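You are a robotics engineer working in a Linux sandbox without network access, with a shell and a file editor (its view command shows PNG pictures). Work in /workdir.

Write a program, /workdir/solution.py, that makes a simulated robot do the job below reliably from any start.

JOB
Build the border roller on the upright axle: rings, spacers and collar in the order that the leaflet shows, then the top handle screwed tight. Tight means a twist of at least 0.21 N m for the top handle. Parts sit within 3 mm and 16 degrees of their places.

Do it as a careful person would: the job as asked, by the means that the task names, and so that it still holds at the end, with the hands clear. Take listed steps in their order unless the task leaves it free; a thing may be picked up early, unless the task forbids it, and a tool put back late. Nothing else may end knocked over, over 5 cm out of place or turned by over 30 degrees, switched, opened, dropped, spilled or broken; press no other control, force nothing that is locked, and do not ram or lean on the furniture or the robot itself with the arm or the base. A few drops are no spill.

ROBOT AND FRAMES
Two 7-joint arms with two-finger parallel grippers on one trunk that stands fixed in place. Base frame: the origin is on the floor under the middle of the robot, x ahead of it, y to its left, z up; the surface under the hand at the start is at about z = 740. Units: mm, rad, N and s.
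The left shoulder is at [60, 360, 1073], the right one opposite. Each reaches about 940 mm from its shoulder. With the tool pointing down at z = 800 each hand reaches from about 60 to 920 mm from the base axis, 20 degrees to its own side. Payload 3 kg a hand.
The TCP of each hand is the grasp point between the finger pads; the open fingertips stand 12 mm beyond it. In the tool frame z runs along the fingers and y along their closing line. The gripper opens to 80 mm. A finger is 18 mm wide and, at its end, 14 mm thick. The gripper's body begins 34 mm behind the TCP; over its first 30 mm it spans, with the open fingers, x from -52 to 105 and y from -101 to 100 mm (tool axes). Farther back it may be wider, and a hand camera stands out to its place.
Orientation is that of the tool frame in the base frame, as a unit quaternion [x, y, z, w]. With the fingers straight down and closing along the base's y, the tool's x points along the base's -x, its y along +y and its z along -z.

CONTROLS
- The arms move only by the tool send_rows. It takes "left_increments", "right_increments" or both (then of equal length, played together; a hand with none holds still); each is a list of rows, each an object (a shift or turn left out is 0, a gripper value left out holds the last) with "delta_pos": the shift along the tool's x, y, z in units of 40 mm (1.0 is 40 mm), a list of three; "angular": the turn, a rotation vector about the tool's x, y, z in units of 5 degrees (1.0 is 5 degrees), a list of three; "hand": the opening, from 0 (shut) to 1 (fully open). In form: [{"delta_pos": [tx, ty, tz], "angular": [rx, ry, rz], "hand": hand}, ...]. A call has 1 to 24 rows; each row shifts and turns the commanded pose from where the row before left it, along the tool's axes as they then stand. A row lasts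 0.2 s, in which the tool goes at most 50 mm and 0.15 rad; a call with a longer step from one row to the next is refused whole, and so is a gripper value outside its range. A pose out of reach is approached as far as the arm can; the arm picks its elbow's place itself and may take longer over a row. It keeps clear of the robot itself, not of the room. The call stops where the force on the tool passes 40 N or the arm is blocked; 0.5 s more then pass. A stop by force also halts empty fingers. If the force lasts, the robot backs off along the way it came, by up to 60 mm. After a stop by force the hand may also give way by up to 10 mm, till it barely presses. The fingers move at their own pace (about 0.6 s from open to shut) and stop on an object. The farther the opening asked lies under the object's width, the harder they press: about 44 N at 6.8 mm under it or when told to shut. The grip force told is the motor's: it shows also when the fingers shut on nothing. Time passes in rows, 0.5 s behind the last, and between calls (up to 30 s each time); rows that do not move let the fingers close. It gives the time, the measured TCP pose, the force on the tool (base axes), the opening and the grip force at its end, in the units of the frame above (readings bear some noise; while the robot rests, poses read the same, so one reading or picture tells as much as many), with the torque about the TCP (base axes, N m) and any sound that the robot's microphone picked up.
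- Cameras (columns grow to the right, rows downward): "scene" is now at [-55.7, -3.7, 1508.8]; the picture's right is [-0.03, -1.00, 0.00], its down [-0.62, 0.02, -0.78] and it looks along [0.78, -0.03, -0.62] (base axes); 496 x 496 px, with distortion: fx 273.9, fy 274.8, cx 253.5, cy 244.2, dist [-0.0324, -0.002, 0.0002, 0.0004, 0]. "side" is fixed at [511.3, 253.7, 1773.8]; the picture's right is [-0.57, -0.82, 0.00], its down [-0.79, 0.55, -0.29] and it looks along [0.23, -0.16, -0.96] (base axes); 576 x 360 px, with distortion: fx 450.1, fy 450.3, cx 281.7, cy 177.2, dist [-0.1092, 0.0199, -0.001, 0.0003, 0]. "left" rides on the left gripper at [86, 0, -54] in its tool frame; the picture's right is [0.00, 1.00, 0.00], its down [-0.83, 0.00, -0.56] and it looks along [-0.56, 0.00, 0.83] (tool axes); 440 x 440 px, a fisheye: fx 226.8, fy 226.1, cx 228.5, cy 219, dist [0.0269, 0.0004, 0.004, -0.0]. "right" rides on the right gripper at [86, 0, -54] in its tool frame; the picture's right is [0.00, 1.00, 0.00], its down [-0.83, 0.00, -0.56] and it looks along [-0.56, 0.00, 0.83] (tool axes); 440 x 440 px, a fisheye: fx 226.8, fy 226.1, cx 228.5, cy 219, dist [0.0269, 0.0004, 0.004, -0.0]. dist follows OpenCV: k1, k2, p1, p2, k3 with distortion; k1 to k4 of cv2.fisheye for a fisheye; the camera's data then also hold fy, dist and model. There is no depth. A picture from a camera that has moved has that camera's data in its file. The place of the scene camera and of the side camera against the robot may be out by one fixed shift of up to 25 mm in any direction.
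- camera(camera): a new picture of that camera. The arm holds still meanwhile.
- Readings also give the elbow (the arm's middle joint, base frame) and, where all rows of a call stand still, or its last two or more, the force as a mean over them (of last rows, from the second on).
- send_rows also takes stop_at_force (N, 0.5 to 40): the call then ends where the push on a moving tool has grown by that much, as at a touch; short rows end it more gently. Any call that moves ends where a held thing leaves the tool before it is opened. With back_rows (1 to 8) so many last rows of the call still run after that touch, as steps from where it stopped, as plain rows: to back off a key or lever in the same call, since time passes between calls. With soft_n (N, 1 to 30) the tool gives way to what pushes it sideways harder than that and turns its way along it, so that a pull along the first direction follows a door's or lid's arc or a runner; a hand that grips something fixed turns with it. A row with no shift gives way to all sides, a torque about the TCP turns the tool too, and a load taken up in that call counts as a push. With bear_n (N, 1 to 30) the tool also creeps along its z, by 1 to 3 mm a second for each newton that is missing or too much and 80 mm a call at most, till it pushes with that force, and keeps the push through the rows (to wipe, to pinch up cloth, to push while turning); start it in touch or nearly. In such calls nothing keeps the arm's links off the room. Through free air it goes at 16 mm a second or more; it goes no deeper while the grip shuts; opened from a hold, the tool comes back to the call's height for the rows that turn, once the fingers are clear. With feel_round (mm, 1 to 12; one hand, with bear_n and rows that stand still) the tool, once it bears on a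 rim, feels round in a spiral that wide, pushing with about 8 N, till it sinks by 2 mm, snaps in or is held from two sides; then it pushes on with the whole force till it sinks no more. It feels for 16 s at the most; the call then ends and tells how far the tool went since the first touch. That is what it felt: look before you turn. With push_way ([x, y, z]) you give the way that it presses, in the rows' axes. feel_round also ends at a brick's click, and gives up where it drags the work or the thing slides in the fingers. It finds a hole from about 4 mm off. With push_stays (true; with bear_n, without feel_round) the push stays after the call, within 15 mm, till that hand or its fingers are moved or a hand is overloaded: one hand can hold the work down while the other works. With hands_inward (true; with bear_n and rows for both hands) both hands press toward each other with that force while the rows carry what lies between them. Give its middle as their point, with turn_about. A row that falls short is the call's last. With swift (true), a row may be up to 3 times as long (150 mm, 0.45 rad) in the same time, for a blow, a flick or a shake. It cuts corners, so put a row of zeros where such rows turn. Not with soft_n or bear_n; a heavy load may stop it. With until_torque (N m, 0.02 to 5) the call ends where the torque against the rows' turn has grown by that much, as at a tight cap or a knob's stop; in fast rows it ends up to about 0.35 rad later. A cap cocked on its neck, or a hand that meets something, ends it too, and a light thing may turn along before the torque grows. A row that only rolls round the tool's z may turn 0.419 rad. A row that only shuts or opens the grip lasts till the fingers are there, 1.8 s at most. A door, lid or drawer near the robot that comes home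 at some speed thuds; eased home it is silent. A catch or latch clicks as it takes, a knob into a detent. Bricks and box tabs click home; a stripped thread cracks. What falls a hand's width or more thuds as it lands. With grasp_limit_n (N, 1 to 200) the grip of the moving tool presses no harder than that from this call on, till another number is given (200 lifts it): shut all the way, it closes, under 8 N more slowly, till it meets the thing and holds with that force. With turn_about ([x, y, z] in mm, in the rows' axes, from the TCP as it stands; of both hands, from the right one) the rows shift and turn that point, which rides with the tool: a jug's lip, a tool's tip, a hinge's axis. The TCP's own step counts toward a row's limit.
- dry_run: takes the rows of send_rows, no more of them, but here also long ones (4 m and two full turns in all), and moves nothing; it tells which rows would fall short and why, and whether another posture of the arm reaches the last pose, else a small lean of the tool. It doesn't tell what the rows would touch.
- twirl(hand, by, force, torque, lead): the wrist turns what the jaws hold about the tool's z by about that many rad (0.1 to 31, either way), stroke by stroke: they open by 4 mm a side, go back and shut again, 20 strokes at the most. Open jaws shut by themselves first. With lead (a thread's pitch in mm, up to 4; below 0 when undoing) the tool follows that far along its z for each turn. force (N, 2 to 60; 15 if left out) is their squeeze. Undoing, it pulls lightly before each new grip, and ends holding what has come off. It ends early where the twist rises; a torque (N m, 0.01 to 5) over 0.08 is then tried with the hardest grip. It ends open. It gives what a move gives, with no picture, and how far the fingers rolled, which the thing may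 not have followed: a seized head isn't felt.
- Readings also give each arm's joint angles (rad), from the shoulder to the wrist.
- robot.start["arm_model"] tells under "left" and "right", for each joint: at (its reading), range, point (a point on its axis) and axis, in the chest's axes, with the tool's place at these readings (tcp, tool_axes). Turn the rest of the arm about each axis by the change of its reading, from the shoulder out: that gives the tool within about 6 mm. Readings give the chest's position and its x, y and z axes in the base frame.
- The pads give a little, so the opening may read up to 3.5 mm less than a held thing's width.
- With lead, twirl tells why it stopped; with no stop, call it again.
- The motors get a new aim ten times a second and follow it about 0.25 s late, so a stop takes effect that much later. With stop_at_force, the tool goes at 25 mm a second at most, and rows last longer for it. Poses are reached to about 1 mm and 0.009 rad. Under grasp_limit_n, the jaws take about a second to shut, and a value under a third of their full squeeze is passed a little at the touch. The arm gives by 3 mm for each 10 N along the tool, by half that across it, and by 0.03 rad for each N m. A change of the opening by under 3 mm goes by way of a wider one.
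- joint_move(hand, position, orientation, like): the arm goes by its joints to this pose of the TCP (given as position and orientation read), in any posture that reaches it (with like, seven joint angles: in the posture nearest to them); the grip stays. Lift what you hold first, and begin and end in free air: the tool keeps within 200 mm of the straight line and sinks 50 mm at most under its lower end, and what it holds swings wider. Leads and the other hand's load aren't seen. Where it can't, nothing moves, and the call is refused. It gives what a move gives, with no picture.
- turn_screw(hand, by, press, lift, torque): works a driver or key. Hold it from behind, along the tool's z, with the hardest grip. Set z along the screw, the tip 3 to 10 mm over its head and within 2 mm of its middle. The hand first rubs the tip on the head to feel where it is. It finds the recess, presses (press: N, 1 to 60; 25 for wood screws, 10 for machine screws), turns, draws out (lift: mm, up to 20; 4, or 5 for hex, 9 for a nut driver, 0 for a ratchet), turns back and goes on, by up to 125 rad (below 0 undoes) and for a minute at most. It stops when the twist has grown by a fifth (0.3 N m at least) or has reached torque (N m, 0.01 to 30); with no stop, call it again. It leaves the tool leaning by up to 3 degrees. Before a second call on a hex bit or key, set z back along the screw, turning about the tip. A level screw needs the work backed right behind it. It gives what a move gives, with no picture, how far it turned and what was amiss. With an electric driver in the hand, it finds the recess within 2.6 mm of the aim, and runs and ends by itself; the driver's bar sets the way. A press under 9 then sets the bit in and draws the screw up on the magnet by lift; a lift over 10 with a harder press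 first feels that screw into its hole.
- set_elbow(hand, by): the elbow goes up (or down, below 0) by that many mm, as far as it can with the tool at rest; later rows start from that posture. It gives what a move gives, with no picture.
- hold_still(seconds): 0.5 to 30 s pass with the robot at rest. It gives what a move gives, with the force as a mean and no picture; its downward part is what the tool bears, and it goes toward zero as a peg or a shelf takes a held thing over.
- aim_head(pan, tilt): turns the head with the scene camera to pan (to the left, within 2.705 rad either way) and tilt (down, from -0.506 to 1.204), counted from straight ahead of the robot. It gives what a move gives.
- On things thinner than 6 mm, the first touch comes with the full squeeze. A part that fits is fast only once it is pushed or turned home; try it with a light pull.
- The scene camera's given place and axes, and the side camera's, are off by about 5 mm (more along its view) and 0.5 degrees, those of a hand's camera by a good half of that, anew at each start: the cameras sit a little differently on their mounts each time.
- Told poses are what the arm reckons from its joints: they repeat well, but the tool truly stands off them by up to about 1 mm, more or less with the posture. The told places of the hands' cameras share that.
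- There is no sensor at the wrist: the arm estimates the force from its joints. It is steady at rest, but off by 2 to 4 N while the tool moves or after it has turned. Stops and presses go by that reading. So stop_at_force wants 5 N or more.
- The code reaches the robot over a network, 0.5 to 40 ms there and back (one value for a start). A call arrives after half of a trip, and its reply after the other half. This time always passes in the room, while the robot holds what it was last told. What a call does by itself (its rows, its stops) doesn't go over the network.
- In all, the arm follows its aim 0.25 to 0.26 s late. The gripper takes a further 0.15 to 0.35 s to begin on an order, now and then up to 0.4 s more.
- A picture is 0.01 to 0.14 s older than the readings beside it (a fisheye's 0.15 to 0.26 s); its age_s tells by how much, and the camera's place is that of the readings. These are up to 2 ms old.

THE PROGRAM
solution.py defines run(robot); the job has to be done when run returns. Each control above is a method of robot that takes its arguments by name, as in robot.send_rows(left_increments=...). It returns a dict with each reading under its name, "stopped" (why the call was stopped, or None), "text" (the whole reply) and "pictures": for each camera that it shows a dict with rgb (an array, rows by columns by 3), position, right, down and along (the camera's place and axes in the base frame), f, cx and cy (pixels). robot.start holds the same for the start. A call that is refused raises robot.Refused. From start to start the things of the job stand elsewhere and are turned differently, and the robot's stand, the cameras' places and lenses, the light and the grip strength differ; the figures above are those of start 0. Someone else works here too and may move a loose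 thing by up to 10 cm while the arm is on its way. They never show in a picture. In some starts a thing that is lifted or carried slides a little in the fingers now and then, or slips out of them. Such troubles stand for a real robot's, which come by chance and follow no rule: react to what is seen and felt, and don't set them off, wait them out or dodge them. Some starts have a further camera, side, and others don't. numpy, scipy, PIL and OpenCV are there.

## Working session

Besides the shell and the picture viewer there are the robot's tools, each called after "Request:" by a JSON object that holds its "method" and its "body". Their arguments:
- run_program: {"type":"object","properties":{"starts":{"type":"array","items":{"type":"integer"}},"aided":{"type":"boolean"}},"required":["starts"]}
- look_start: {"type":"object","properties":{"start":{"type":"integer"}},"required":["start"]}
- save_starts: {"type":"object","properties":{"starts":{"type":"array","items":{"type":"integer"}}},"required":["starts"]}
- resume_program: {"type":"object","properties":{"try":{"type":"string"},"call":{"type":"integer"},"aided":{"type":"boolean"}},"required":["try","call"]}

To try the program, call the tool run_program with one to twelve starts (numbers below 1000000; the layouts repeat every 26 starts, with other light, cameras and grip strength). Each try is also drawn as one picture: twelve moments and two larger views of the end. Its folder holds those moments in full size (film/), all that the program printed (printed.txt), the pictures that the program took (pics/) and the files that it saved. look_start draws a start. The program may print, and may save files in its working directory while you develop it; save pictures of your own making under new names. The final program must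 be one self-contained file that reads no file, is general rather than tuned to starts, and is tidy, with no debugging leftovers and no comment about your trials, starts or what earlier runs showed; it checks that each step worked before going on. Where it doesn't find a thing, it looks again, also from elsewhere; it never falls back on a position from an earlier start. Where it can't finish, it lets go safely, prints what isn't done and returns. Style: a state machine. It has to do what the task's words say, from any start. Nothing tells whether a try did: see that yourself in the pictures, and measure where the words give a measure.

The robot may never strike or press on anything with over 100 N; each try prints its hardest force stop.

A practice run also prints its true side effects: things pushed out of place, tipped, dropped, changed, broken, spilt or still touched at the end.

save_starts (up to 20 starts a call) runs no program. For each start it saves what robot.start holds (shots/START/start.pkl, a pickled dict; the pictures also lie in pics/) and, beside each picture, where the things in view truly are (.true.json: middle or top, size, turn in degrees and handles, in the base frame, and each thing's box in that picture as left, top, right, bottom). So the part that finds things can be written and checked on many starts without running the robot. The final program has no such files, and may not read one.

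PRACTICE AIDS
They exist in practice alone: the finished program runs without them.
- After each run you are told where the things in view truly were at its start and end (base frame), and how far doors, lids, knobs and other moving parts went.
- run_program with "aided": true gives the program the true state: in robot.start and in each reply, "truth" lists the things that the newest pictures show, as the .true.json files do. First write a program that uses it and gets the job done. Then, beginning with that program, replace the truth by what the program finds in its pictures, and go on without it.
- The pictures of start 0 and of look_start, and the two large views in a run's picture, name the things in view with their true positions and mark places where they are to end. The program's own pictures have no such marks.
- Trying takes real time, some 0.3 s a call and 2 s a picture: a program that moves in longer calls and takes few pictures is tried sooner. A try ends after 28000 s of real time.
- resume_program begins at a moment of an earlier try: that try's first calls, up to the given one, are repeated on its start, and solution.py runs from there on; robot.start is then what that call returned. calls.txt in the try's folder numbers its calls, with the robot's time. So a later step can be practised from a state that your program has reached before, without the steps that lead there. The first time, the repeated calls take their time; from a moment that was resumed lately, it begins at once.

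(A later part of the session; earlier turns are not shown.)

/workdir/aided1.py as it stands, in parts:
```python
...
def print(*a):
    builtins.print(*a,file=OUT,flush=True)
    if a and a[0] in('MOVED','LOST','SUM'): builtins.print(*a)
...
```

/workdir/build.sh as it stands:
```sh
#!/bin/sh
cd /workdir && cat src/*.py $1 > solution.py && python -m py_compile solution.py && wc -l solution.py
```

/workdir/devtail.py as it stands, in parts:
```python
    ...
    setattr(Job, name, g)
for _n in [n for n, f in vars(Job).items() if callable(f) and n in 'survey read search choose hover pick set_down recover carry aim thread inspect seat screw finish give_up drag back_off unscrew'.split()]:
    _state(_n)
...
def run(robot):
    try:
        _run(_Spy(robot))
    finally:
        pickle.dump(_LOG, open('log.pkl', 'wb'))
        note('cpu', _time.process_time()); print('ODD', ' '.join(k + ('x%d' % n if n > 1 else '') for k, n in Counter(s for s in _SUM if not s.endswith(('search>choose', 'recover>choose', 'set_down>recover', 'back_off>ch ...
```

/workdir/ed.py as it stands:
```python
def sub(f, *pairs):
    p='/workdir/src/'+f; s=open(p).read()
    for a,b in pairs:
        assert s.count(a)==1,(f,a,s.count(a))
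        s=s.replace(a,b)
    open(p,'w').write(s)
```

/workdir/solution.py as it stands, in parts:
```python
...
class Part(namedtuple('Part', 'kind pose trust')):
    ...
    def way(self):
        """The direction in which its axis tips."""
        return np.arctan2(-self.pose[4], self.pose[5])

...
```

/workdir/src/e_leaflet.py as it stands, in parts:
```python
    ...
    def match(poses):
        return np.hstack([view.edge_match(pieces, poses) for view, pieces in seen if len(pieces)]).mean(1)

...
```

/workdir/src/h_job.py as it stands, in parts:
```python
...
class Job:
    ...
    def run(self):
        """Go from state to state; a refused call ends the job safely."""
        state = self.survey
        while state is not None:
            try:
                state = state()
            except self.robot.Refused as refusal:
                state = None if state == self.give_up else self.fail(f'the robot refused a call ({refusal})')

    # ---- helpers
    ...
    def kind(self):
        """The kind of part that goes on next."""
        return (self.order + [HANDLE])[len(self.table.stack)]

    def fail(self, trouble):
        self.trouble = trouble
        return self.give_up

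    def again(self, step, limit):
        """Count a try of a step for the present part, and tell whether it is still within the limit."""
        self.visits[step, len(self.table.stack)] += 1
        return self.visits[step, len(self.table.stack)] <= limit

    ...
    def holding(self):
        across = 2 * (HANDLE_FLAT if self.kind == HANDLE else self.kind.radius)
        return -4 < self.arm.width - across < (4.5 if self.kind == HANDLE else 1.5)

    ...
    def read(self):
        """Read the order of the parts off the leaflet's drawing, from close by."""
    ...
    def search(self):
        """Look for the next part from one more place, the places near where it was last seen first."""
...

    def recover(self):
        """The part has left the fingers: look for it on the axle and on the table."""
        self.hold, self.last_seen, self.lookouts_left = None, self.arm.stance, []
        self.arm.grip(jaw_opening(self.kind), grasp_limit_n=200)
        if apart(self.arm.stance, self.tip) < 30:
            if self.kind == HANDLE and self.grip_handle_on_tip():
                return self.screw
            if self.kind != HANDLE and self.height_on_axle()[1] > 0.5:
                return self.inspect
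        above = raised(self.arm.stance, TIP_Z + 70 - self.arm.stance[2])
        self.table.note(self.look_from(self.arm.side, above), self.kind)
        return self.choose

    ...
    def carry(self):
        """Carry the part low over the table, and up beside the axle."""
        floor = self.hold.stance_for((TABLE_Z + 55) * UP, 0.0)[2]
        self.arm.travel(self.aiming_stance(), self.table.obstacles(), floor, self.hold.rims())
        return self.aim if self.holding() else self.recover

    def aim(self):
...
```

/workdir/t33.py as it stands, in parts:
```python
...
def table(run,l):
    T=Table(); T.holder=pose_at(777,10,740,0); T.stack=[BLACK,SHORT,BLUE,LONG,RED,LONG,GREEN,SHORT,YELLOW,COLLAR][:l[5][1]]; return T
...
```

Request:
{"method": "run_program", "body": {"starts": [210,211,212,213,214,215,216,217,218,219,220,221], "aided": false}}

```text
start 210: the program ran to its end; ended at 665 s after 444 calls; force stops 0; side effects: none; picture: runs/027_start210/film.png
truly, at the start (base frame, mm): line pattern ring middle [808.0, 252.0, 746.0], turned -86.0 degrees; short spacer middle [679.0, -269.0, 744.0], turned -68.0 degrees; wave pattern ring middle [627.0, -74.0, 746.0], turned -60.0 degrees; long spacer middle [670.0, 356.0, 747.0], turned -9.0 degrees; dot pattern ring middle [835.0, -277.0, 746.0], turned -6.0 degrees; long spacer middle [761.0, -99.0, 747.0], turned -38.0 degrees; diamond pattern ring middle [647.0, 143.0, 746.0], turned -7.0 degrees; short spacer middle [862.0, 122.0, 744.0], turned 14.0 degrees; bar pattern ring middle [648.0, 251.0, 746.0], turned 15.0 degrees; brass collar middle [624.0, -258.0, 744.0], turned 91.0 degrees; top handle middle [900.0, -350.0, 773.0], turned 71.0 degrees; roller axle middle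 [777.0, 10.0, 845.0], turned -90.0 degrees
truly, at the end (base frame, mm): line pattern ring middle [777.0, 10.0, 822.0], turned -150.0 degrees; short spacer middle [778.0, 10.0, 907.0], turned -31.0 degrees; wave pattern ring middle [777.0, 10.0, 843.0], turned 30.0 degrees; long spacer middle [777.0, 10.0, 883.0], turned -149.0 degrees; dot pattern ring middle [777.0, 11.0, 870.0], turned 29.0 degrees; long spacer middle [777.0, 10.0, 856.0], turned -30.0 degrees; diamond pattern ring middle [777.0, 10.0, 897.0], turned -91.0 degrees; short spacer middle [777.0, 10.0, 832.0], turned -30.0 degrees; bar pattern ring middle [777.0, 11.0, 918.0], turned -91.0 degrees; brass collar middle [777.0, 10.0, 928.0], turned -152.0 degrees; top handle middle [777.0, 10.0, 966.0], turned 89.0 degrees; short bar middle [747.0, -597.0, 756.0], turned 0.0 degrees; long bar middle [747.0, -649.0, 756.0], turned 0.0 degrees; bar rest middle [747.0, -675.0, 746.0], turned -90.0 degrees; short bar middle [747.0, -701.0, 756.0], turned 0.0 degrees; border roller leaflet middle [1053.0, 206.0, 873.0], turned -73.0 degrees
Done: the roller is built and its handle is tight.
ODD 7:carry>recover 10:hover>choose 10:choose>search

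start 211: the program ran to its end; ended at 614 s after 415 calls; force stops 0; side effects: none; picture: runs/027_start211/film.png
truly, at the start (base frame, mm): line pattern ring middle [823.0, 281.0, 746.0], turned -102.0 degrees; short spacer middle [643.0, -250.0, 744.0], turned -45.0 degrees; wave pattern ring middle [669.0, -22.0, 746.0], turned -49.0 degrees; long spacer middle [712.0, 230.0, 747.0], turned -19.0 degrees; dot pattern ring middle [797.0, -228.0, 746.0], turned 12.0 degrees; long spacer middle [770.0, -89.0, 747.0], turned -33.0 degrees; diamond pattern ring middle [740.0, 150.0, 746.0], turned 1.0 degrees; short spacer middle [878.0, 143.0, 744.0], turned 4.0 degrees; bar pattern ring middle [634.0, 287.0, 746.0], turned 71.0 degrees; brass collar middle [642.0, -334.0, 744.0], turned 70.0 degrees; top handle middle [916.0, -210.0, 773.0], turned 118.0 degrees; roller axle middle [777.0, 10.0, 845.0], turned -90.0 degrees
truly, at the end (base frame, mm): line pattern ring middle [777.0, 10.0, 822.0], turned -153.0 degrees; short spacer middle [777.0, 10.0, 907.0], turned 26.0 degrees; wave pattern ring middle [777.0, 10.0, 843.0], turned -33.0 degrees; long spacer middle [777.0, 10.0, 883.0], turned -94.0 degrees; dot pattern ring middle [777.0, 10.0, 870.0], turned 87.0 degrees; long spacer middle [777.0, 10.0, 856.0], turned -33.0 degrees; diamond pattern ring middle [777.0, 10.0, 897.0], turned -34.0 degrees; short spacer middle [777.0, 10.0, 832.0], turned 27.0 degrees; bar pattern ring middle [777.0, 10.0, 918.0], turned -35.0 degrees; brass collar middle [777.0, 10.0, 928.0], turned -155.0 degrees; top handle middle [777.0, 10.0, 966.0], turned 97.0 degrees; short bar middle [747.0, -597.0, 756.0], turned 0.0 degrees; long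 bar middle [747.0, -649.0, 756.0], turned 0.0 degrees; bar rest middle [747.0, -675.0, 746.0], turned -90.0 degrees; short bar middle [747.0, -701.0, 756.0], turned 0.0 degrees; roller axle middle [777.0, 10.0, 845.0], turned -93.0 degrees
Done: the roller is built and its handle is tight.
ODD

start 212: the program ran to its end; ended at 598 s after 413 calls; force stops 0; side effects: none; picture: runs/027_start212/film.png
truly, at the start (base frame, mm): line pattern ring middle [845.0, 242.0, 746.0], turned -125.0 degrees; short spacer middle [748.0, -117.0, 744.0], turned -100.0 degrees; wave pattern ring middle [626.0, -81.0, 746.0], turned -37.0 degrees; long spacer middle [736.0, 246.0, 747.0], turned -26.0 degrees; dot pattern ring middle [911.0, -119.0, 746.0], turned 15.0 degrees; long spacer middle [803.0, -138.0, 747.0], turned -27.0 degrees; diamond pattern ring middle [746.0, 133.0, 746.0], turned 15.0 degrees; short spacer middle [887.0, 101.0, 744.0], turned 64.0 degrees; bar pattern ring middle [662.0, 141.0, 746.0], turned 64.0 degrees; brass collar middle [635.0, -344.0, 744.0], turned 90.0 degrees; top handle middle [745.0, -375.0, 773.0], turned 93.0 degrees; roller axle middle [777.0, 10.0, 845.0], turned -90.0 degrees
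truly, at the end (base frame, mm): line pattern ring middle [777.0, 10.0, 822.0], turned -153.0 degrees; short spacer middle [777.0, 11.0, 907.0], turned -94.0 degrees; wave pattern ring middle [777.0, 11.0, 843.0], turned 26.0 degrees; long spacer middle [777.0, 10.0, 883.0], turned -94.0 degrees; dot pattern ring middle [777.0, 10.0, 870.0], turned 26.0 degrees; long spacer middle [777.0, 10.0, 856.0], turned -36.0 degrees; diamond pattern ring middle [777.0, 11.0, 897.0], turned 26.0 degrees; short spacer middle [777.0, 10.0, 832.0], turned 26.0 degrees; bar pattern ring middle [777.0, 10.0, 918.0], turned -35.0 degrees; brass collar middle [777.0, 10.0, 928.0], turned 145.0 degrees; top handle middle [777.0, 10.0, 966.0], turned 156.0 degrees; short bar middle [747.0, -597.0, 756.0], turned 0.0 degrees; long bar middle [747.0, -649.0, 756.0], turned 0.0 degrees; bar rest middle [747.0, -675.0, 746.0], turned -90.0 degrees; short bar middle [747.0, -701.0, 756.0], turned 0.0 degrees; border roller leaflet middle [1065.0, 160.0, 873.0], turned -83.0 degrees
Done: the roller is built and its handle is tight.
ODD

start 213: the program ran to its end; ended at 645 s after 421 calls; force stops 0; side effects: none; picture: runs/027_start213/film.png
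truly, at the start (base frame, mm): line pattern ring middle [804.0, 267.0, 746.0], turned -98.0 degrees; short spacer middle [746.0, -289.0, 744.0], turned -55.0 degrees; wave pattern ring middle [744.0, -183.0, 746.0], turned -92.0 degrees; long spacer middle [693.0, 386.0, 747.0], turned -64.0 degrees; dot pattern ring middle [819.0, -265.0, 746.0], turned -9.0 degrees; long spacer middle [777.0, -83.0, 747.0], turned 7.0 degrees; diamond pattern ring middle [617.0, 114.0, 746.0], turned 51.0 degrees; short spacer middle [833.0, 145.0, 744.0], turned 45.0 degrees; bar pattern ring middle [697.0, 218.0, 746.0], turned 12.0 degrees; brass collar middle [673.0, -311.0, 744.0], turned 26.0 degrees; top handle middle [888.0, -352.0, 773.0], turned 82.0 degrees; roller axle middle [777.0, 10.0, 845.0], turned -90.0 degrees
truly, at the end (base frame, mm): line pattern ring middle [777.0, 11.0, 822.0], turned -155.0 degrees; short spacer middle [777.0, 10.0, 907.0], turned 26.0 degrees; wave pattern ring middle [777.0, 10.0, 843.0], turned -34.0 degrees; long spacer middle [777.0, 10.0, 883.0], turned -154.0 degrees; dot pattern ring middle [777.0, 10.0, 870.0], turned 27.0 degrees; long spacer middle [777.0, 10.0, 856.0], turned -94.0 degrees; diamond pattern ring middle [777.0, 10.0, 897.0], turned -34.0 degrees; short spacer middle [777.0, 10.0, 832.0], turned 27.0 degrees; bar pattern ring middle [777.0, 10.0, 918.0], turned -95.0 degrees; brass collar middle [777.0, 10.0, 928.0], turned 145.0 degrees; top handle middle [777.0, 10.0, 966.0], turned 96.0 degrees; short bar middle [747.0, -597.0, 756.0], turned 0.0 degrees; long bar middle [747.0, -649.0, 756.0], turned 0.0 degrees; bar rest middle [747.0, -675.0, 746.0], turned -90.0 degrees; short bar middle [747.0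, -701.0, 756.0], turned 0.0 degrees; border roller leaflet middle [1015.0, 119.0, 873.0], turned -77.0 degrees
Done: the roller is built and its handle is tight.
ODD

start 214: the program ran to its end; ended at 632 s after 415 calls; force stops 0; side effects: none; picture: runs/027_start214/film.png
truly, at the start (base frame, mm): line pattern ring middle [804.0, 265.0, 746.0], turned -110.0 degrees; short spacer middle [648.0, -169.0, 744.0], turned -39.0 degrees; wave pattern ring middle [729.0, -143.0, 746.0], turned -53.0 degrees; long spacer middle [718.0, 304.0, 747.0], turned -15.0 degrees; dot pattern ring middle [811.0, -205.0, 746.0], turned 12.0 degrees; long spacer middle [810.0, -127.0, 747.0], turned 2.0 degrees; diamond pattern ring middle [740.0, 122.0, 746.0], turned 29.0 degrees; short spacer middle [813.0, 189.0, 744.0], turned 18.0 degrees; bar pattern ring middle [691.0, 229.0, 746.0], turned 31.0 degrees; brass collar middle [625.0, -297.0, 744.0], turned 60.0 degrees; top handle middle [798.0, -358.0, 773.0], turned 104.0 degrees; roller axle middle [777.0, 10.0, 845.0], turned -90.0 degrees
truly, at the end (base frame, mm): line pattern ring middle [777.0, 10.0, 822.0], turned 147.0 degrees; short spacer middle [777.0, 10.0, 907.0], turned 26.0 degrees; wave pattern ring middle [777.0, 10.0, 843.0], turned -33.0 degrees; long spacer middle [777.0, 10.0, 883.0], turned -34.0 degrees; dot pattern ring middle [777.0, 10.0, 870.0], turned 26.0 degrees; long spacer middle [777.0, 10.0, 856.0], turned 87.0 degrees; diamond pattern ring middle [777.0, 10.0, 897.0], turned 26.0 degrees; short spacer middle [777.0, 10.0, 832.0], turned 26.0 degrees; bar pattern ring middle [777.0, 10.0, 918.0], turned -94.0 degrees; brass collar middle [777.0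, 10.0, 928.0], turned 145.0 degrees; top handle middle [777.0, 10.0, 966.0], turned 150.0 degrees; short bar middle [747.0, -597.0, 756.0], turned 0.0 degrees; long bar middle [747.0, -649.0, 756.0], turned 0.0 degrees; border roller leaflet middle [1031.0, 243.0, 873.0], turned -107.0 degrees; bar rest middle [747.0, -675.0, 746.0], turned -90.0 degrees; short bar middle [747.0, -701.0, 756.0], turned 0.0 degrees
Done: the roller is built and its handle is tight.
ODD

start 215: the program ran to its end; ended at 612 s after 415 calls; force stops 0; side effects: none; picture: runs/027_start215/film.png
truly, at the start (base frame, mm): line pattern ring middle [798.0, 272.0, 746.0], turned -87.0 degrees; short spacer middle [816.0, -259.0, 744.0], turned -68.0 degrees; wave pattern ring middle [666.0, -60.0, 746.0], turned -58.0 degrees; long spacer middle [835.0, 362.0, 747.0], turned -44.0 degrees; dot pattern ring middle [702.0, -176.0, 746.0], turned -8.0 degrees; long spacer middle [747.0, -111.0, 747.0], turned -7.0 degrees; diamond pattern ring middle [626.0, 107.0, 746.0], turned -23.0 degrees; short spacer middle [706.0, 94.0, 744.0], turned 20.0 degrees; bar pattern ring middle [649.0, 275.0, 746.0], turned 47.0 degrees; brass collar middle [664.0, -376.0, 744.0], turned 77.0 degrees; top handle middle [906.0, -323.0, 773.0], turned 124.0 degrees; roller axle middle [777.0, 10.0, 845.0], turned -90.0 degrees
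truly, at the end (base frame, mm): line pattern ring middle [777.0, 10.0, 822.0], turned -153.0 degrees; short spacer middle [777.0, 10.0, 907.0], turned -35.0 degrees; wave pattern ring middle [777.0, 10.0, 843.0], turned -33.0 degrees; long spacer middle [777.0, 10.0, 883.0], turned -95.0 degrees; dot pattern ring middle [777.0, 10.0, 870.0], turned 86.0 degrees; long spacer middle [777.0, 10.0, 856.0], turned -33.0 degrees; diamond pattern ring middle [777.0, 10.0, 897.0], turned -94.0 degrees; short spacer middle [777.0, 10.0, 832.0], turned 26.0 degrees; bar pattern ring middle [777.0, 10.0, 918.0], turned -35.0 degrees; brass collar middle [777.0, 10.0, 928.0], turned -154.0 degrees; top handle middle [777.0, 10.0, 966.0], turned 152.0 degrees; short bar middle [747.0, -597.0, 756.0], turned 0.0 degrees; long bar middle [747.0, -649.0, 756.0], turned 0.0 degrees; bar rest middle [747.0, -675.0, 746.0], turned -90.0 degrees; short bar middle [747.0, -701.0, 756.0], turned 0.0 degrees; border roller leaflet middle [1011.0, 156.0, 873.0], turned -99.0 degrees
Done: the roller is built and its handle is tight.
ODD

start 216: the program ran to its end; ended at 625 s after 413 calls; force stops 0; side effects: none; picture: runs/027_start216/film.png
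truly, at the start (base frame, mm): line pattern ring middle [822.0, 270.0, 746.0], turned -76.0 degrees; short spacer middle [698.0, -267.0, 744.0], turned -101.0 degrees; wave pattern ring middle [719.0, -133.0, 746.0], turned -24.0 degrees; long spacer middle [892.0, 364.0, 747.0], turned -4.0 degrees; dot pattern ring middle [796.0, -232.0, 746.0], turned 10.0 degrees; long spacer middle [882.0, -90.0, 747.0], turned -9.0 degrees; diamond pattern ring middle [736.0, 173.0, 746.0], turned 49.0 degrees; short spacer middle [860.0, 173.0, 744.0], turned 19.0 degrees; bar pattern ring middle [736.0, 262.0, 746.0], turned 62.0 degrees; brass collar middle [704.0, -388.0, 744.0], turned 60.0 degrees; top handle middle [807.0, -318.0, 773.0], turned 124.0 degrees; roller axle middle [777.0, 10.0, 845.0], turned -90.0 degrees
truly, at the end (base frame, mm): line pattern ring middle [777.0, 10.0, 822.0], turned -153.0 degrees; short spacer middle [777.0, 11.0, 907.0], turned 25.0 degrees; wave pattern ring middle [777.0, 10.0, 843.0], turned -34.0 degrees; long spacer middle [777.0, 10.0, 883.0], turned -33.0 degrees; dot pattern ring middle [777.0, 10.0, 870.0], turned 27.0 degrees; long spacer middle [777.0, 10.0, 856.0], turned -32.0 degrees; diamond pattern ring middle [777.0, 10.0, 897.0], turned -32.0 degrees; short spacer middle [777.0, 10.0, 832.0], turned 27.0 degrees; bar pattern ring middle [777.0, 10.0, 918.0], turned -35.0 degrees; brass collar middle [777.0, 10.0, 928.0], turned 86.0 degrees; top handle middle [777.0, 10.0, 966.0], turned 151.0 degrees; short bar middle [747.0, -597.0, 756.0], turned 0.0 degrees; long bar middle [747.0, -649.0, 756.0], turned 0.0 degrees; bar rest middle [747.0, -675.0, 746.0], turned -90.0 degrees; border roller leaflet middle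 [1036.0, 213.0, 873.0], turned -93.0 degrees; short bar middle [747.0, -701.0, 756.0], turned 0.0 degrees
Done: the roller is built and its handle is tight.
ODD

start 217: the program ran to its end; ended at 615 s after 414 calls; force stops 0; side effects: none; picture: runs/027_start217/film.png
truly, at the start (base frame, mm): line pattern ring middle [808.0, 261.0, 746.0], turned -103.0 degrees; short spacer middle [599.0, -133.0, 744.0], turned -100.0 degrees; wave pattern ring middle [704.0, -153.0, 746.0], turned -79.0 degrees; long spacer middle [851.0, 334.0, 747.0], turned -20.0 degrees; dot pattern ring middle [798.0, -249.0, 746.0], turned -60.0 degrees; long spacer middle [778.0, -108.0, 747.0], turned 19.0 degrees; diamond pattern ring middle [614.0, 136.0, 746.0], turned 8.0 degrees; short spacer middle [816.0, 114.0, 744.0], turned 42.0 degrees; bar pattern ring middle [681.0, 255.0, 746.0], turned 48.0 degrees; brass collar middle [642.0, -346.0, 744.0], turned 66.0 degrees; top handle middle [745.0, -351.0, 773.0], turned 107.0 degrees; roller axle middle [777.0, 10.0, 845.0], turned -90.0 degrees
truly, at the end (base frame, mm): line pattern ring middle [777.0, 10.0, 822.0], turned -153.0 degrees; short spacer middle [777.0, 10.0, 907.0], turned -34.0 degrees; wave pattern ring middle [777.0, 10.0, 843.0], turned -33.0 degrees; long spacer middle [777.0, 10.0, 883.0], turned -93.0 degrees; dot pattern ring middle [777.0, 10.0, 870.0], turned 26.0 degrees; long spacer middle [777.0, 10.0, 856.0], turned 25.0 degrees; diamond pattern ring middle [777.0, 10.0, 897.0], turned -94.0 degrees; short spacer middle [777.0, 10.0, 832.0], turned 87.0 degrees; bar pattern ring middle [777.0, 10.0, 918.0], turned -35.0 degrees; brass collar middle [777.0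, 10.0, 928.0], turned 145.0 degrees; top handle middle [777.0, 10.0, 966.0], turned 157.0 degrees; short bar middle [747.0, -597.0, 756.0], turned 0.0 degrees; long bar middle [747.0, -649.0, 756.0], turned 0.0 degrees; bar rest middle [747.0, -675.0, 746.0], turned -90.0 degrees; border roller leaflet middle [1041.0, 241.0, 873.0], turned -77.0 degrees; short bar middle [747.0, -701.0, 756.0], turned 0.0 degrees
Done: the roller is built and its handle is tight.
ODD

start 218: the program ran to its end; ended at 621 s after 413 calls; force stops 0; side effects: none; picture: runs/027_start218/film.png
truly, at the start (base frame, mm): line pattern ring middle [838.0, 279.0, 746.0], turned -91.0 degrees; short spacer middle [639.0, -197.0, 744.0], turned -74.0 degrees; wave pattern ring middle [689.0, -99.0, 746.0], turned -48.0 degrees; long spacer middle [771.0, 280.0, 747.0], turned -46.0 degrees; dot pattern ring middle [865.0, -225.0, 746.0], turned -43.0 degrees; long spacer middle [819.0, -151.0, 747.0], turned 24.0 degrees; diamond pattern ring middle [634.0, 42.0, 746.0], turned -3.0 degrees; short spacer middle [811.0, 171.0, 744.0], turned -2.0 degrees; bar pattern ring middle [668.0, 200.0, 746.0], turned 71.0 degrees; brass collar middle [653.0, -267.0, 744.0], turned 41.0 degrees; top handle middle [681.0, -339.0, 773.0], turned 81.0 degrees; roller axle middle [777.0, 10.0, 845.0], turned -90.0 degrees
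truly, at the end (base frame, mm): line pattern ring middle [777.0, 10.0, 822.0], turned -153.0 degrees; short spacer middle [777.0, 11.0, 907.0], turned 26.0 degrees; wave pattern ring middle [777.0, 10.0, 843.0], turned -33.0 degrees; long spacer middle [777.0, 10.0, 883.0], turned -94.0 degrees; dot pattern ring middle [777.0, 10.0, 870.0], turned -34.0 degrees; long spacer middle [777.0, 10.0, 856.0], turned 24.0 degrees; diamond pattern ring middle [777.0, 10.0, 897.0], turned -94.0 degrees; short spacer middle [777.0, 10.0, 832.0], turned -33.0 degrees; bar pattern ring middle [777.0, 11.0, 918.0], turned -34.0 degrees; brass collar middle [777.0, 10.0, 928.0], turned 148.0 degrees; top handle middle [777.0, 10.0, 966.0], turned 154.0 degrees; short bar middle [747.0, -597.0, 756.0], turned 0.0 degrees; long bar middle [747.0, -649.0, 756.0], turned 0.0 degrees; bar rest middle [747.0, -675.0, 746.0], turned -90.0 degrees; short bar middle [747.0, -701.0, 756.0], turned 0.0 degrees; border roller leaflet middle [1051.0, 151.0, 873.0], turned -76.0 degrees
Done: the roller is built and its handle is tight.
ODD

start 219: the program ran to its end; ended at 631 s after 424 calls; force stops 0; side effects: none; picture: runs/027_start219/film.png
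truly, at the start (base frame, mm): line pattern ring middle [850.0, 291.0, 746.0], turned -102.0 degrees; short spacer middle [779.0, -123.0, 744.0], turned -91.0 degrees; wave pattern ring middle [662.0, -50.0, 746.0], turned -71.0 degrees; long spacer middle [674.0, 277.0, 747.0], turned -67.0 degrees; dot pattern ring middle [804.0, -218.0, 746.0], turned -55.0 degrees; long spacer middle [697.0, -166.0, 747.0], turned -27.0 degrees; diamond pattern ring middle [655.0, 171.0, 746.0], turned 36.0 degrees; short spacer middle [880.0, 149.0, 744.0], turned 38.0 degrees; bar pattern ring middle [756.0, 257.0, 746.0], turned 29.0 degrees; brass collar middle [611.0, -344.0, 744.0], turned 26.0 degrees; top handle middle [811.0, -341.0, 773.0], turned 65.0 degrees
truly, at the end (base frame, mm): line pattern ring middle [777.0, 10.0, 822.0], turned -153.0 degrees; short spacer middle [777.0, 10.0, 832.0], turned -93.0 degrees; wave pattern ring middle [777.0, 10.0, 843.0], turned -33.0 degrees; long spacer middle [777.0, 10.0, 856.0], turned -154.0 degrees; dot pattern ring middle [777.0, 10.0, 870.0], turned 26.0 degrees; long spacer middle [777.0, 10.0, 883.0], turned 26.0 degrees; diamond pattern ring middle [777.0, 10.0, 897.0], turned -33.0 degrees; short spacer middle [777.0, 10.0, 907.0], turned 27.0 degrees; bar pattern ring middle [777.0, 10.0, 918.0], turned -94.0 degrees; brass collar middle [777.0, 10.0, 928.0], turned 147.0 degrees; top handle middle [777.0, 10.0, 966.0], turned 108.0 degrees; short bar middle [747.0, -597.0, 756.0], turned 0.0 degrees; long bar middle [747.0, -649.0, 756.0], turned 0.0 degrees; bar rest middle [747.0, -675.0, 746.0], turned -90.0 degrees; short bar middle [747.0, -701.0, 756.0], turned 0.0 degrees; border roller leaflet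 middle [1038.0, 203.0, 873.0], turned -96.0 degrees
Done: the roller is built and its handle is tight.
ODD 4:pick>back_off

start 220: the program ran to its end; ended at 642 s after 424 calls; force stops 0; side effects: none; picture: runs/027_start220/film.png
truly, at the start (base frame, mm): line pattern ring middle [813.0, 263.0, 746.0], turned -63.0 degrees; short spacer middle [645.0, -171.0, 744.0], turned -51.0 degrees; wave pattern ring middle [745.0, -134.0, 746.0], turned -63.0 degrees; long spacer middle [678.0, 369.0, 747.0], turned -76.0 degrees; dot pattern ring middle [832.0, -251.0, 746.0], turned -29.0 degrees; long spacer middle [819.0, -169.0, 747.0], turned -35.0 degrees; diamond pattern ring middle [638.0, 33.0, 746.0], turned 11.0 degrees; short spacer middle [858.0, 133.0, 744.0], turned 56.0 degrees; bar pattern ring middle [726.0, 241.0, 746.0], turned 32.0 degrees; brass collar middle [642.0, -257.0, 744.0], turned 65.0 degrees; top handle middle [836.0, -374.0, 773.0], turned 118.0 degrees; roller axle middle [777.0, 10.0, 845.0], turned -90.0 degrees
truly, at the end (base frame, mm): line pattern ring middle [777.0, 10.0, 822.0], turned -153.0 degrees; short spacer middle [777.0, 10.0, 907.0], turned 26.0 degrees; wave pattern ring middle [777.0, 10.0, 843.0], turned -34.0 degrees; long spacer middle [777.0, 11.0, 883.0], turned 146.0 degrees; dot pattern ring middle [777.0, 11.0, 870.0], turned 26.0 degrees; long spacer middle [777.0, 10.0, 856.0], turned 29.0 degrees; diamond pattern ring middle [777.0, 10.0, 897.0], turned -34.0 degrees; short spacer middle [777.0, 10.0, 832.0], turned 27.0 degrees; bar pattern ring middle [777.0, 10.0, 918.0], turned -94.0 degrees; brass collar middle [777.0, 10.0, 928.0], turned 145.0 degrees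; top handle middle [777.0, 10.0, 966.0], turned 152.0 degrees; short bar middle [747.0, -597.0, 756.0], turned 0.0 degrees; long bar middle [747.0, -649.0, 756.0], turned 0.0 degrees; bar rest middle [747.0, -675.0, 746.0], turned -90.0 degrees; short bar middle [747.0, -701.0, 756.0], turned 0.0 degrees; border roller leaflet middle [1038.0, 196.0, 873.0], turned -98.0 degrees
Done: the roller is built and its handle is tight.
ODD 7:pick>back_off

start 221: the program ran to its end; ended at 611 s after 412 calls; force stops 0; side effects: none; picture: runs/027_start221/film.png
truly, at the start (base frame, mm): line pattern ring middle [809.0, 266.0, 746.0], turned -88.0 degrees; short spacer middle [597.0, -163.0, 744.0], turned -105.0 degrees; wave pattern ring middle [673.0, -134.0, 746.0], turned -91.0 degrees; long spacer middle [685.0, 371.0, 747.0], turned -39.0 degrees; dot pattern ring middle [867.0, -224.0, 746.0], turned -55.0 degrees; long spacer middle [743.0, -181.0, 747.0], turned 14.0 degrees; diamond pattern ring middle [609.0, 81.0, 746.0], turned -13.0 degrees; short spacer middle [850.0, 176.0, 744.0], turned 25.0 degrees; bar pattern ring middle [709.0, 229.0, 746.0], turned 46.0 degrees; brass collar middle [638.0, -248.0, 744.0], turned 94.0 degrees; top handle middle [674.0, -373.0, 773.0], turned 86.0 degrees; roller axle middle [777.0, 10.0, 845.0], turned -90.0 degrees
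truly, at the end (base frame, mm): line pattern ring middle [777.0, 10.0, 822.0], turned -152.0 degrees; short spacer middle [777.0, 11.0, 832.0], turned -33.0 degrees; wave pattern ring middle [777.0, 11.0, 843.0], turned -33.0 degrees; long spacer middle [777.0, 10.0, 883.0], turned -153.0 degrees; dot pattern ring middle [777.0, 10.0, 870.0], turned -33.0 degrees; long spacer middle [777.0, 10.0, 856.0], turned 87.0 degrees; diamond pattern ring middle [777.0, 10.0, 897.0], turned -93.0 degrees; short spacer middle [777.0, 10.0, 907.0], turned 26.0 degrees; bar pattern ring middle [777.0, 10.0, 918.0], turned -33.0 degrees; brass collar middle [777.0, 10.0, 928.0], turned -154.0 degrees; top handle middle [777.0, 10.0, 966.0], turned 166.0 degrees; short bar middle [747.0, -597.0, 756.0], turned 0.0 degrees; long bar middle [747.0, -649.0, 756.0], turned 0.0 degrees; bar rest middle [747.0, -675.0, 746.0], turned -90.0 degrees; short bar middle [747.0, -701.0, 756.0], turned 0.0 degrees; border roller leaflet middle [1053.0, 209.0, 873.0], turned -77.0 degrees
Done: the roller is built and its handle is tight.
ODD
```

```bash
cd /workdir; cat > an3.py <<'E'
import re,sys,glob,collections,numpy as np
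D=collections.defaultdict(list); stops=collections.Counter(); tw=[]
for f in sorted(sum([glob.glob(f'runs/{r}_start*/out.txt') for r in sys.argv[1:]],[])):
    n=f.split('start')[1].split('/')[0]; st=None; t=open(f).read()
    for l in t.split('\n'):
        if l.startswith('=='): st=l.split()[1]
        m=re.match(r'\s+(find_leaflet|find_holder|fit_held|fit_tip|fit_threaded|seen part)\b.* (-?\d\.\d\d)$',l)
        if m: D[m[1]+('/'+st if m[1]=='fit_held' else '')].append((float(m[2]),n))
        if 'read_order' in l and 'bsblrlgsyb' not in l: print(n,l)
        m=re.search(r'stopped in row \d+ \(\w+ hand\): (.{25})',l)
        if m: stops[st,m[1]]+=1
        if l.startswith('cpu'): D['cpu'].append((-float(l.split()[1]),n))
    if '== finish' in t:
        seg=t[t.rindex('== screw'):t.index('== finish')]
        rows=[(float(m[1]),float(m[2])) for m in re.finditer(r' Tz (\S+) w (\S+)',seg)]
        held=[tz for tz,w in rows if w<30]
        tw.append('%s:%d/%.2f'%(n,sum(w>30 for _,w in rows)//2+1,max(held[-8:])-np.mean(held[:-8])))
for k,v in D.items(): print(k,len(v),[(round(a,2),b) for a,b in sorted(v)[:7]],'median',np.median([a for a,_ in v]))
print(dict(stops)); print('strokes/peak twist',' '.join(tw))
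E
python an3.py 026 027
```

```text
find_leaflet 22 [(0.64, '211'), (0.65, '203'), (0.65, '207'), (0.66, '204'), (0.66, '215'), (0.67, '214'), (0.67, '217')] median 0.71
find_holder 22 [(0.52, '210'), (0.53, '209'), (0.53, '214'), (0.54, '215'), (0.55, '205'), (0.55, '212'), (0.55, '213')] median 0.56
seen part 496 [(0.02, '209'), (0.04, '205'), (0.04, '219'), (0.08, '202'), (0.15, '220'), (0.18, '206'), (0.41, '210')] median 0.645
fit_held/aim 242 [(0.49, '220'), (0.51, '217'), (0.52, '216'), (0.53, '203'), (0.53, '204'), (0.53, '210'), (0.53, '218')] median 0.65
fit_tip 242 [(0.53, '212'), (0.6, '214'), (0.62, '200'), (0.62, '201'), (0.62, '202'), (0.62, '207'), (0.62, '212')] median 0.74
fit_threaded 220 [(0.47, '207'), (0.5, '209'), (0.5, '210'), (0.51, '217'), (0.52, '204'), (0.52, '205'), (0.52, '211')] median 0.63
fit_held/seat 22 [(0.61, '214'), (0.62, '218'), (0.64, '201'), (0.64, '203'), (0.64, '212'), (0.65, '200'), (0.65, '206')] median 0.66
cpu 22 [(-30.86, '209'), (-28.89, '210'), (-28.75, '206'), (-25.64, '202'), (-25.62, '219'), (-25.56, '205'), (-25.37, '220')] median -22.6547229775
{('seat', 'the force on the tool cha'): 22, ('screw', 'the torque grew by the am'): 2, ('carry', 'the held thing left the t'): 3, ('thread', 'the force on the tool cha'): 1}
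strokes/peak twist 200:25/0.68 201:26/0.74 202:25/1.03 203:25/0.66 204:25/0.55 205:25/0.72 206:25/0.57 207:25/0.70 208:25/0.43 209:25/0.42 210:26/0.89 211:25/0.47 212:25/0.58 213:25/0.45 214:25/0.50 215:25/0.79 216:25/0.62 217:25/0.57 218:25/0.65 219:25/0.51 220:25/0.64 221:25/0.58
```

```bash
cd /workdir && grep -B6 "fit_tip.* 0.53" runs/027_start212/out.txt | cut -c1-160; grep -h "fit_tip" runs/027_start212/out.txt | awk '{print $NF}' | tr '\n' ' '; echo; for f in runs/02[67]*/out.txt; do awk -v f=$f '/^==/{st=$0} /stopped in row/ && st ~ /thread/ {print f, st; print $0}' $f | cut -c1-200; done; python - <<'E'
import re,glob,numpy as np,collections
D=collections.defaultdict(list)
for f in glob.glob('/workdir/runs/02[2467]*/out.txt'):
    for l in open(f):
        if l.startswith('=='): st=l.split()
        if 'fit_tip' in l: D[int(st[2])].append(float(l.split()[-1]))
for k in sorted(D): print(k,np.sort(D[k])[:4],np.median(D[k]))
E
```

```text
== carry 4 red ring
#123 t189.3 r n21 [742.2  -9.2 978.4] h31 l40 F [2.1, 0.1, 0.7] Tz 0.32 w 49.2   
== aim 4 red ring
#125 picture 30 right 
    fit_held [744.5  -8.2 972.9] [31.9 -0.4  0.7] 0.64
    seen hold(foot [-9.3  0.1 14.6] lean 40.0 twist 58.8) 0.64
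    fit_tip [777.1  10.8 947. ] [90.1  0.   0. ] 0.53
0.76 0.76 0.62 0.76 0.53 0.81 0.84 0.70 0.70 0.66 0.66 
runs/026_start206/out.txt == thread 8 yellow ring
#252 t411.0 l n17 [777.6  10.6 933.9] h-6 l30 F [-1.5, 1.2, 1.7] Tz 0.04 w 48.3 stopped in row 17 (left hand): the force on the tool changed by as muc  
0 [0.66 0.67 0.67 0.69] 0.73
1 [0.68 0.68 0.69 0.69] 0.76
2 [0.6  0.6  0.61 0.62] 0.67
3 [0.72 0.73 0.73 0.74] 0.78
4 [0.53 0.58 0.67 0.68] 0.8
5 [0.75 0.75 0.75 0.76] 0.79
6 [0.75 0.78 0.78 0.79] 0.82
7 [0.69 0.7  0.7  0.7 ] 0.75
8 [0.64 0.65 0.66 0.66] 0.69
9 [0.61 0.62 0.62 0.62] 0.66
10 [0.66 0.66 0.66 0.66] 0.69
```

```bash
cd /workdir && cat > /tmp/t.py <<'E'
import sys; sys.path.insert(0,'/workdir')
from ed import sub
sub('h_job.py',
('''        """Go from state to state; a refused call ends the job safely."""''',
 '''        """Go from state to state; a refused call or any other error ends the job safely."""'''),
('''            except self.robot.Refused as refusal:
                state = None if state == self.give_up else self.fail(f'the robot refused a call ({refusal})')
''','''            except Exception as error:
                state = None if state == self.give_up else self.fail(f'a step could not be carried out ({error!r})')
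'''),
('''    def recover(self):
''','''    def slipped(self):
        print(f'The {self.kind.name} has slipped from the fingers; fetching it again.')
        return self.recover

    def recover(self):
'''),
('''        return self.aim if self.holding() else self.recover
''','''        return self.aim if self.holding() else self.slipped
'''))
p='/workdir/src/h_job.py'; s=open(p).read()
import re
s,n=re.subn(r'(if not self\.holding\(\):\n\s+return self\.)recover',r'\1slipped',s); print(n); open(p,'w').write(s)
E
python /tmp/t.py && sed -i "s/finish give_up drag back_off unscrew'/finish give_up drag back_off unscrew slipped'/; s/'recover>choose', /'recover>choose', 'slipped>recover', /" devtail.py && python mock.py 5 slip move && ./build.sh && python lint.py; grep -n "open(\|pickle\|truth\|import " solution.py | grep -v is_open; grep -n "#" solution.py | cut -c1-130
```

```text
4
The black ring has slipped from the fingers; fetching it again.
Done: the roller is built and its handle is tight.
ODD 0:pick>back_off 0:carry>slipped 0:choose>search
5 11 parts; time 568 calls 453 worst 6 ('inspect', array([775.,  10., 913.])) infeasible rows 0 drop 62
1609 solution.py
unused global _
no doc score 610
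no doc contrast 692
10:import itertools
11:from collections import Counter, namedtuple
13:import cv2
14:import numpy as np
15:from scipy.spatial.transform import Rotation
17:# The part of the table that is searched, and the part, on either side, where a thing may be set down.
21:# The build of the arms.
28:# The build of the parts and of the axle, a hexagonal shaft with a threaded tip over a flange.
44:# ---------------------------------------------------------------- reach and clearance
122:# The gripper's body, the wrist, a plug, the camera and its bracket, as spans along the tool's x, y and z.
171:# ---------------------------------------------------------------- pictures and edges
299:# Unit steps of a pose.
316:# ---------------------------------------------------------------- rings, spacers and collar
346:# A part's colour against the table round it: log of green, of red over green and of blue over green.
347:# None stands for the bare table.
415:# ---------------------------------------------------------------- handle, holder and axle
567:# ---------------------------------------------------------------- parts that have fallen over
668:# ---------------------------------------------------------------- the leaflet
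670:# The sheet leans back on its stand. Its drawing shows the discs side-on, as a column of coloured bars.
711:# Logarithm of each bar's colour over that of the paper.
744:# ---------------------------------------------------------------- the arms
866:# ---------------------------------------------------------------- what lies where, and how to take it
1021:# A way to get at a part: a grasp at the stance or, with a pull, a drag from there.
1168:# ---------------------------------------------------------------- the job
1170:# Stances of the left hand that look over its half of the table; the right hand's are their mirror images.
1175:# The handle sinks by SOCKET before its thread takes; from there it is about 25 strokes of a sixth turn home.
1189:        self.arm = None                                 # the arm at work
1190:        self.table, self.order = Table(), None          # what lies where, and the leaflet's order of the discs
1191:        self.tip, self.heading = None, None             # the axle's tip, and the hand's heading over it
1192:        self.target = self.grasp = self.pull = None     # the part to fetch, and how
1193:        self.hold = None                                # how that part sits in the hand
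1194:        self.last_seen, self.lookouts_left = None, []   # where to look for it if it is missing
1206:    # ---- helpers
1246:    # ---- finding things
1294:    # ---- taking a part
1412:    # ---- putting a disc on the axle
1508:    # ---- the handle
1586:    # ---- the end
```

```bash
cd /workdir && python - <<'E'
from ed import sub
sub('h_job.py',('"""The part has left the fingers: look for it on the axle and on the table."""','"""The part is neither in the fingers nor at a known place: look for it on the axle and on the table."""'),
('''    def slipped(self):
''','''    def slipped(self):
        """The fingers have shut on nothing on the way."""
'''))
E
./build.sh && python lint.py && md5sum solution.py
```

```text
1610 solution.py
unused global _
no doc score 610
no doc contrast 692
aa82173adfb180ecc2aeed550a0755aa  solution.py
```

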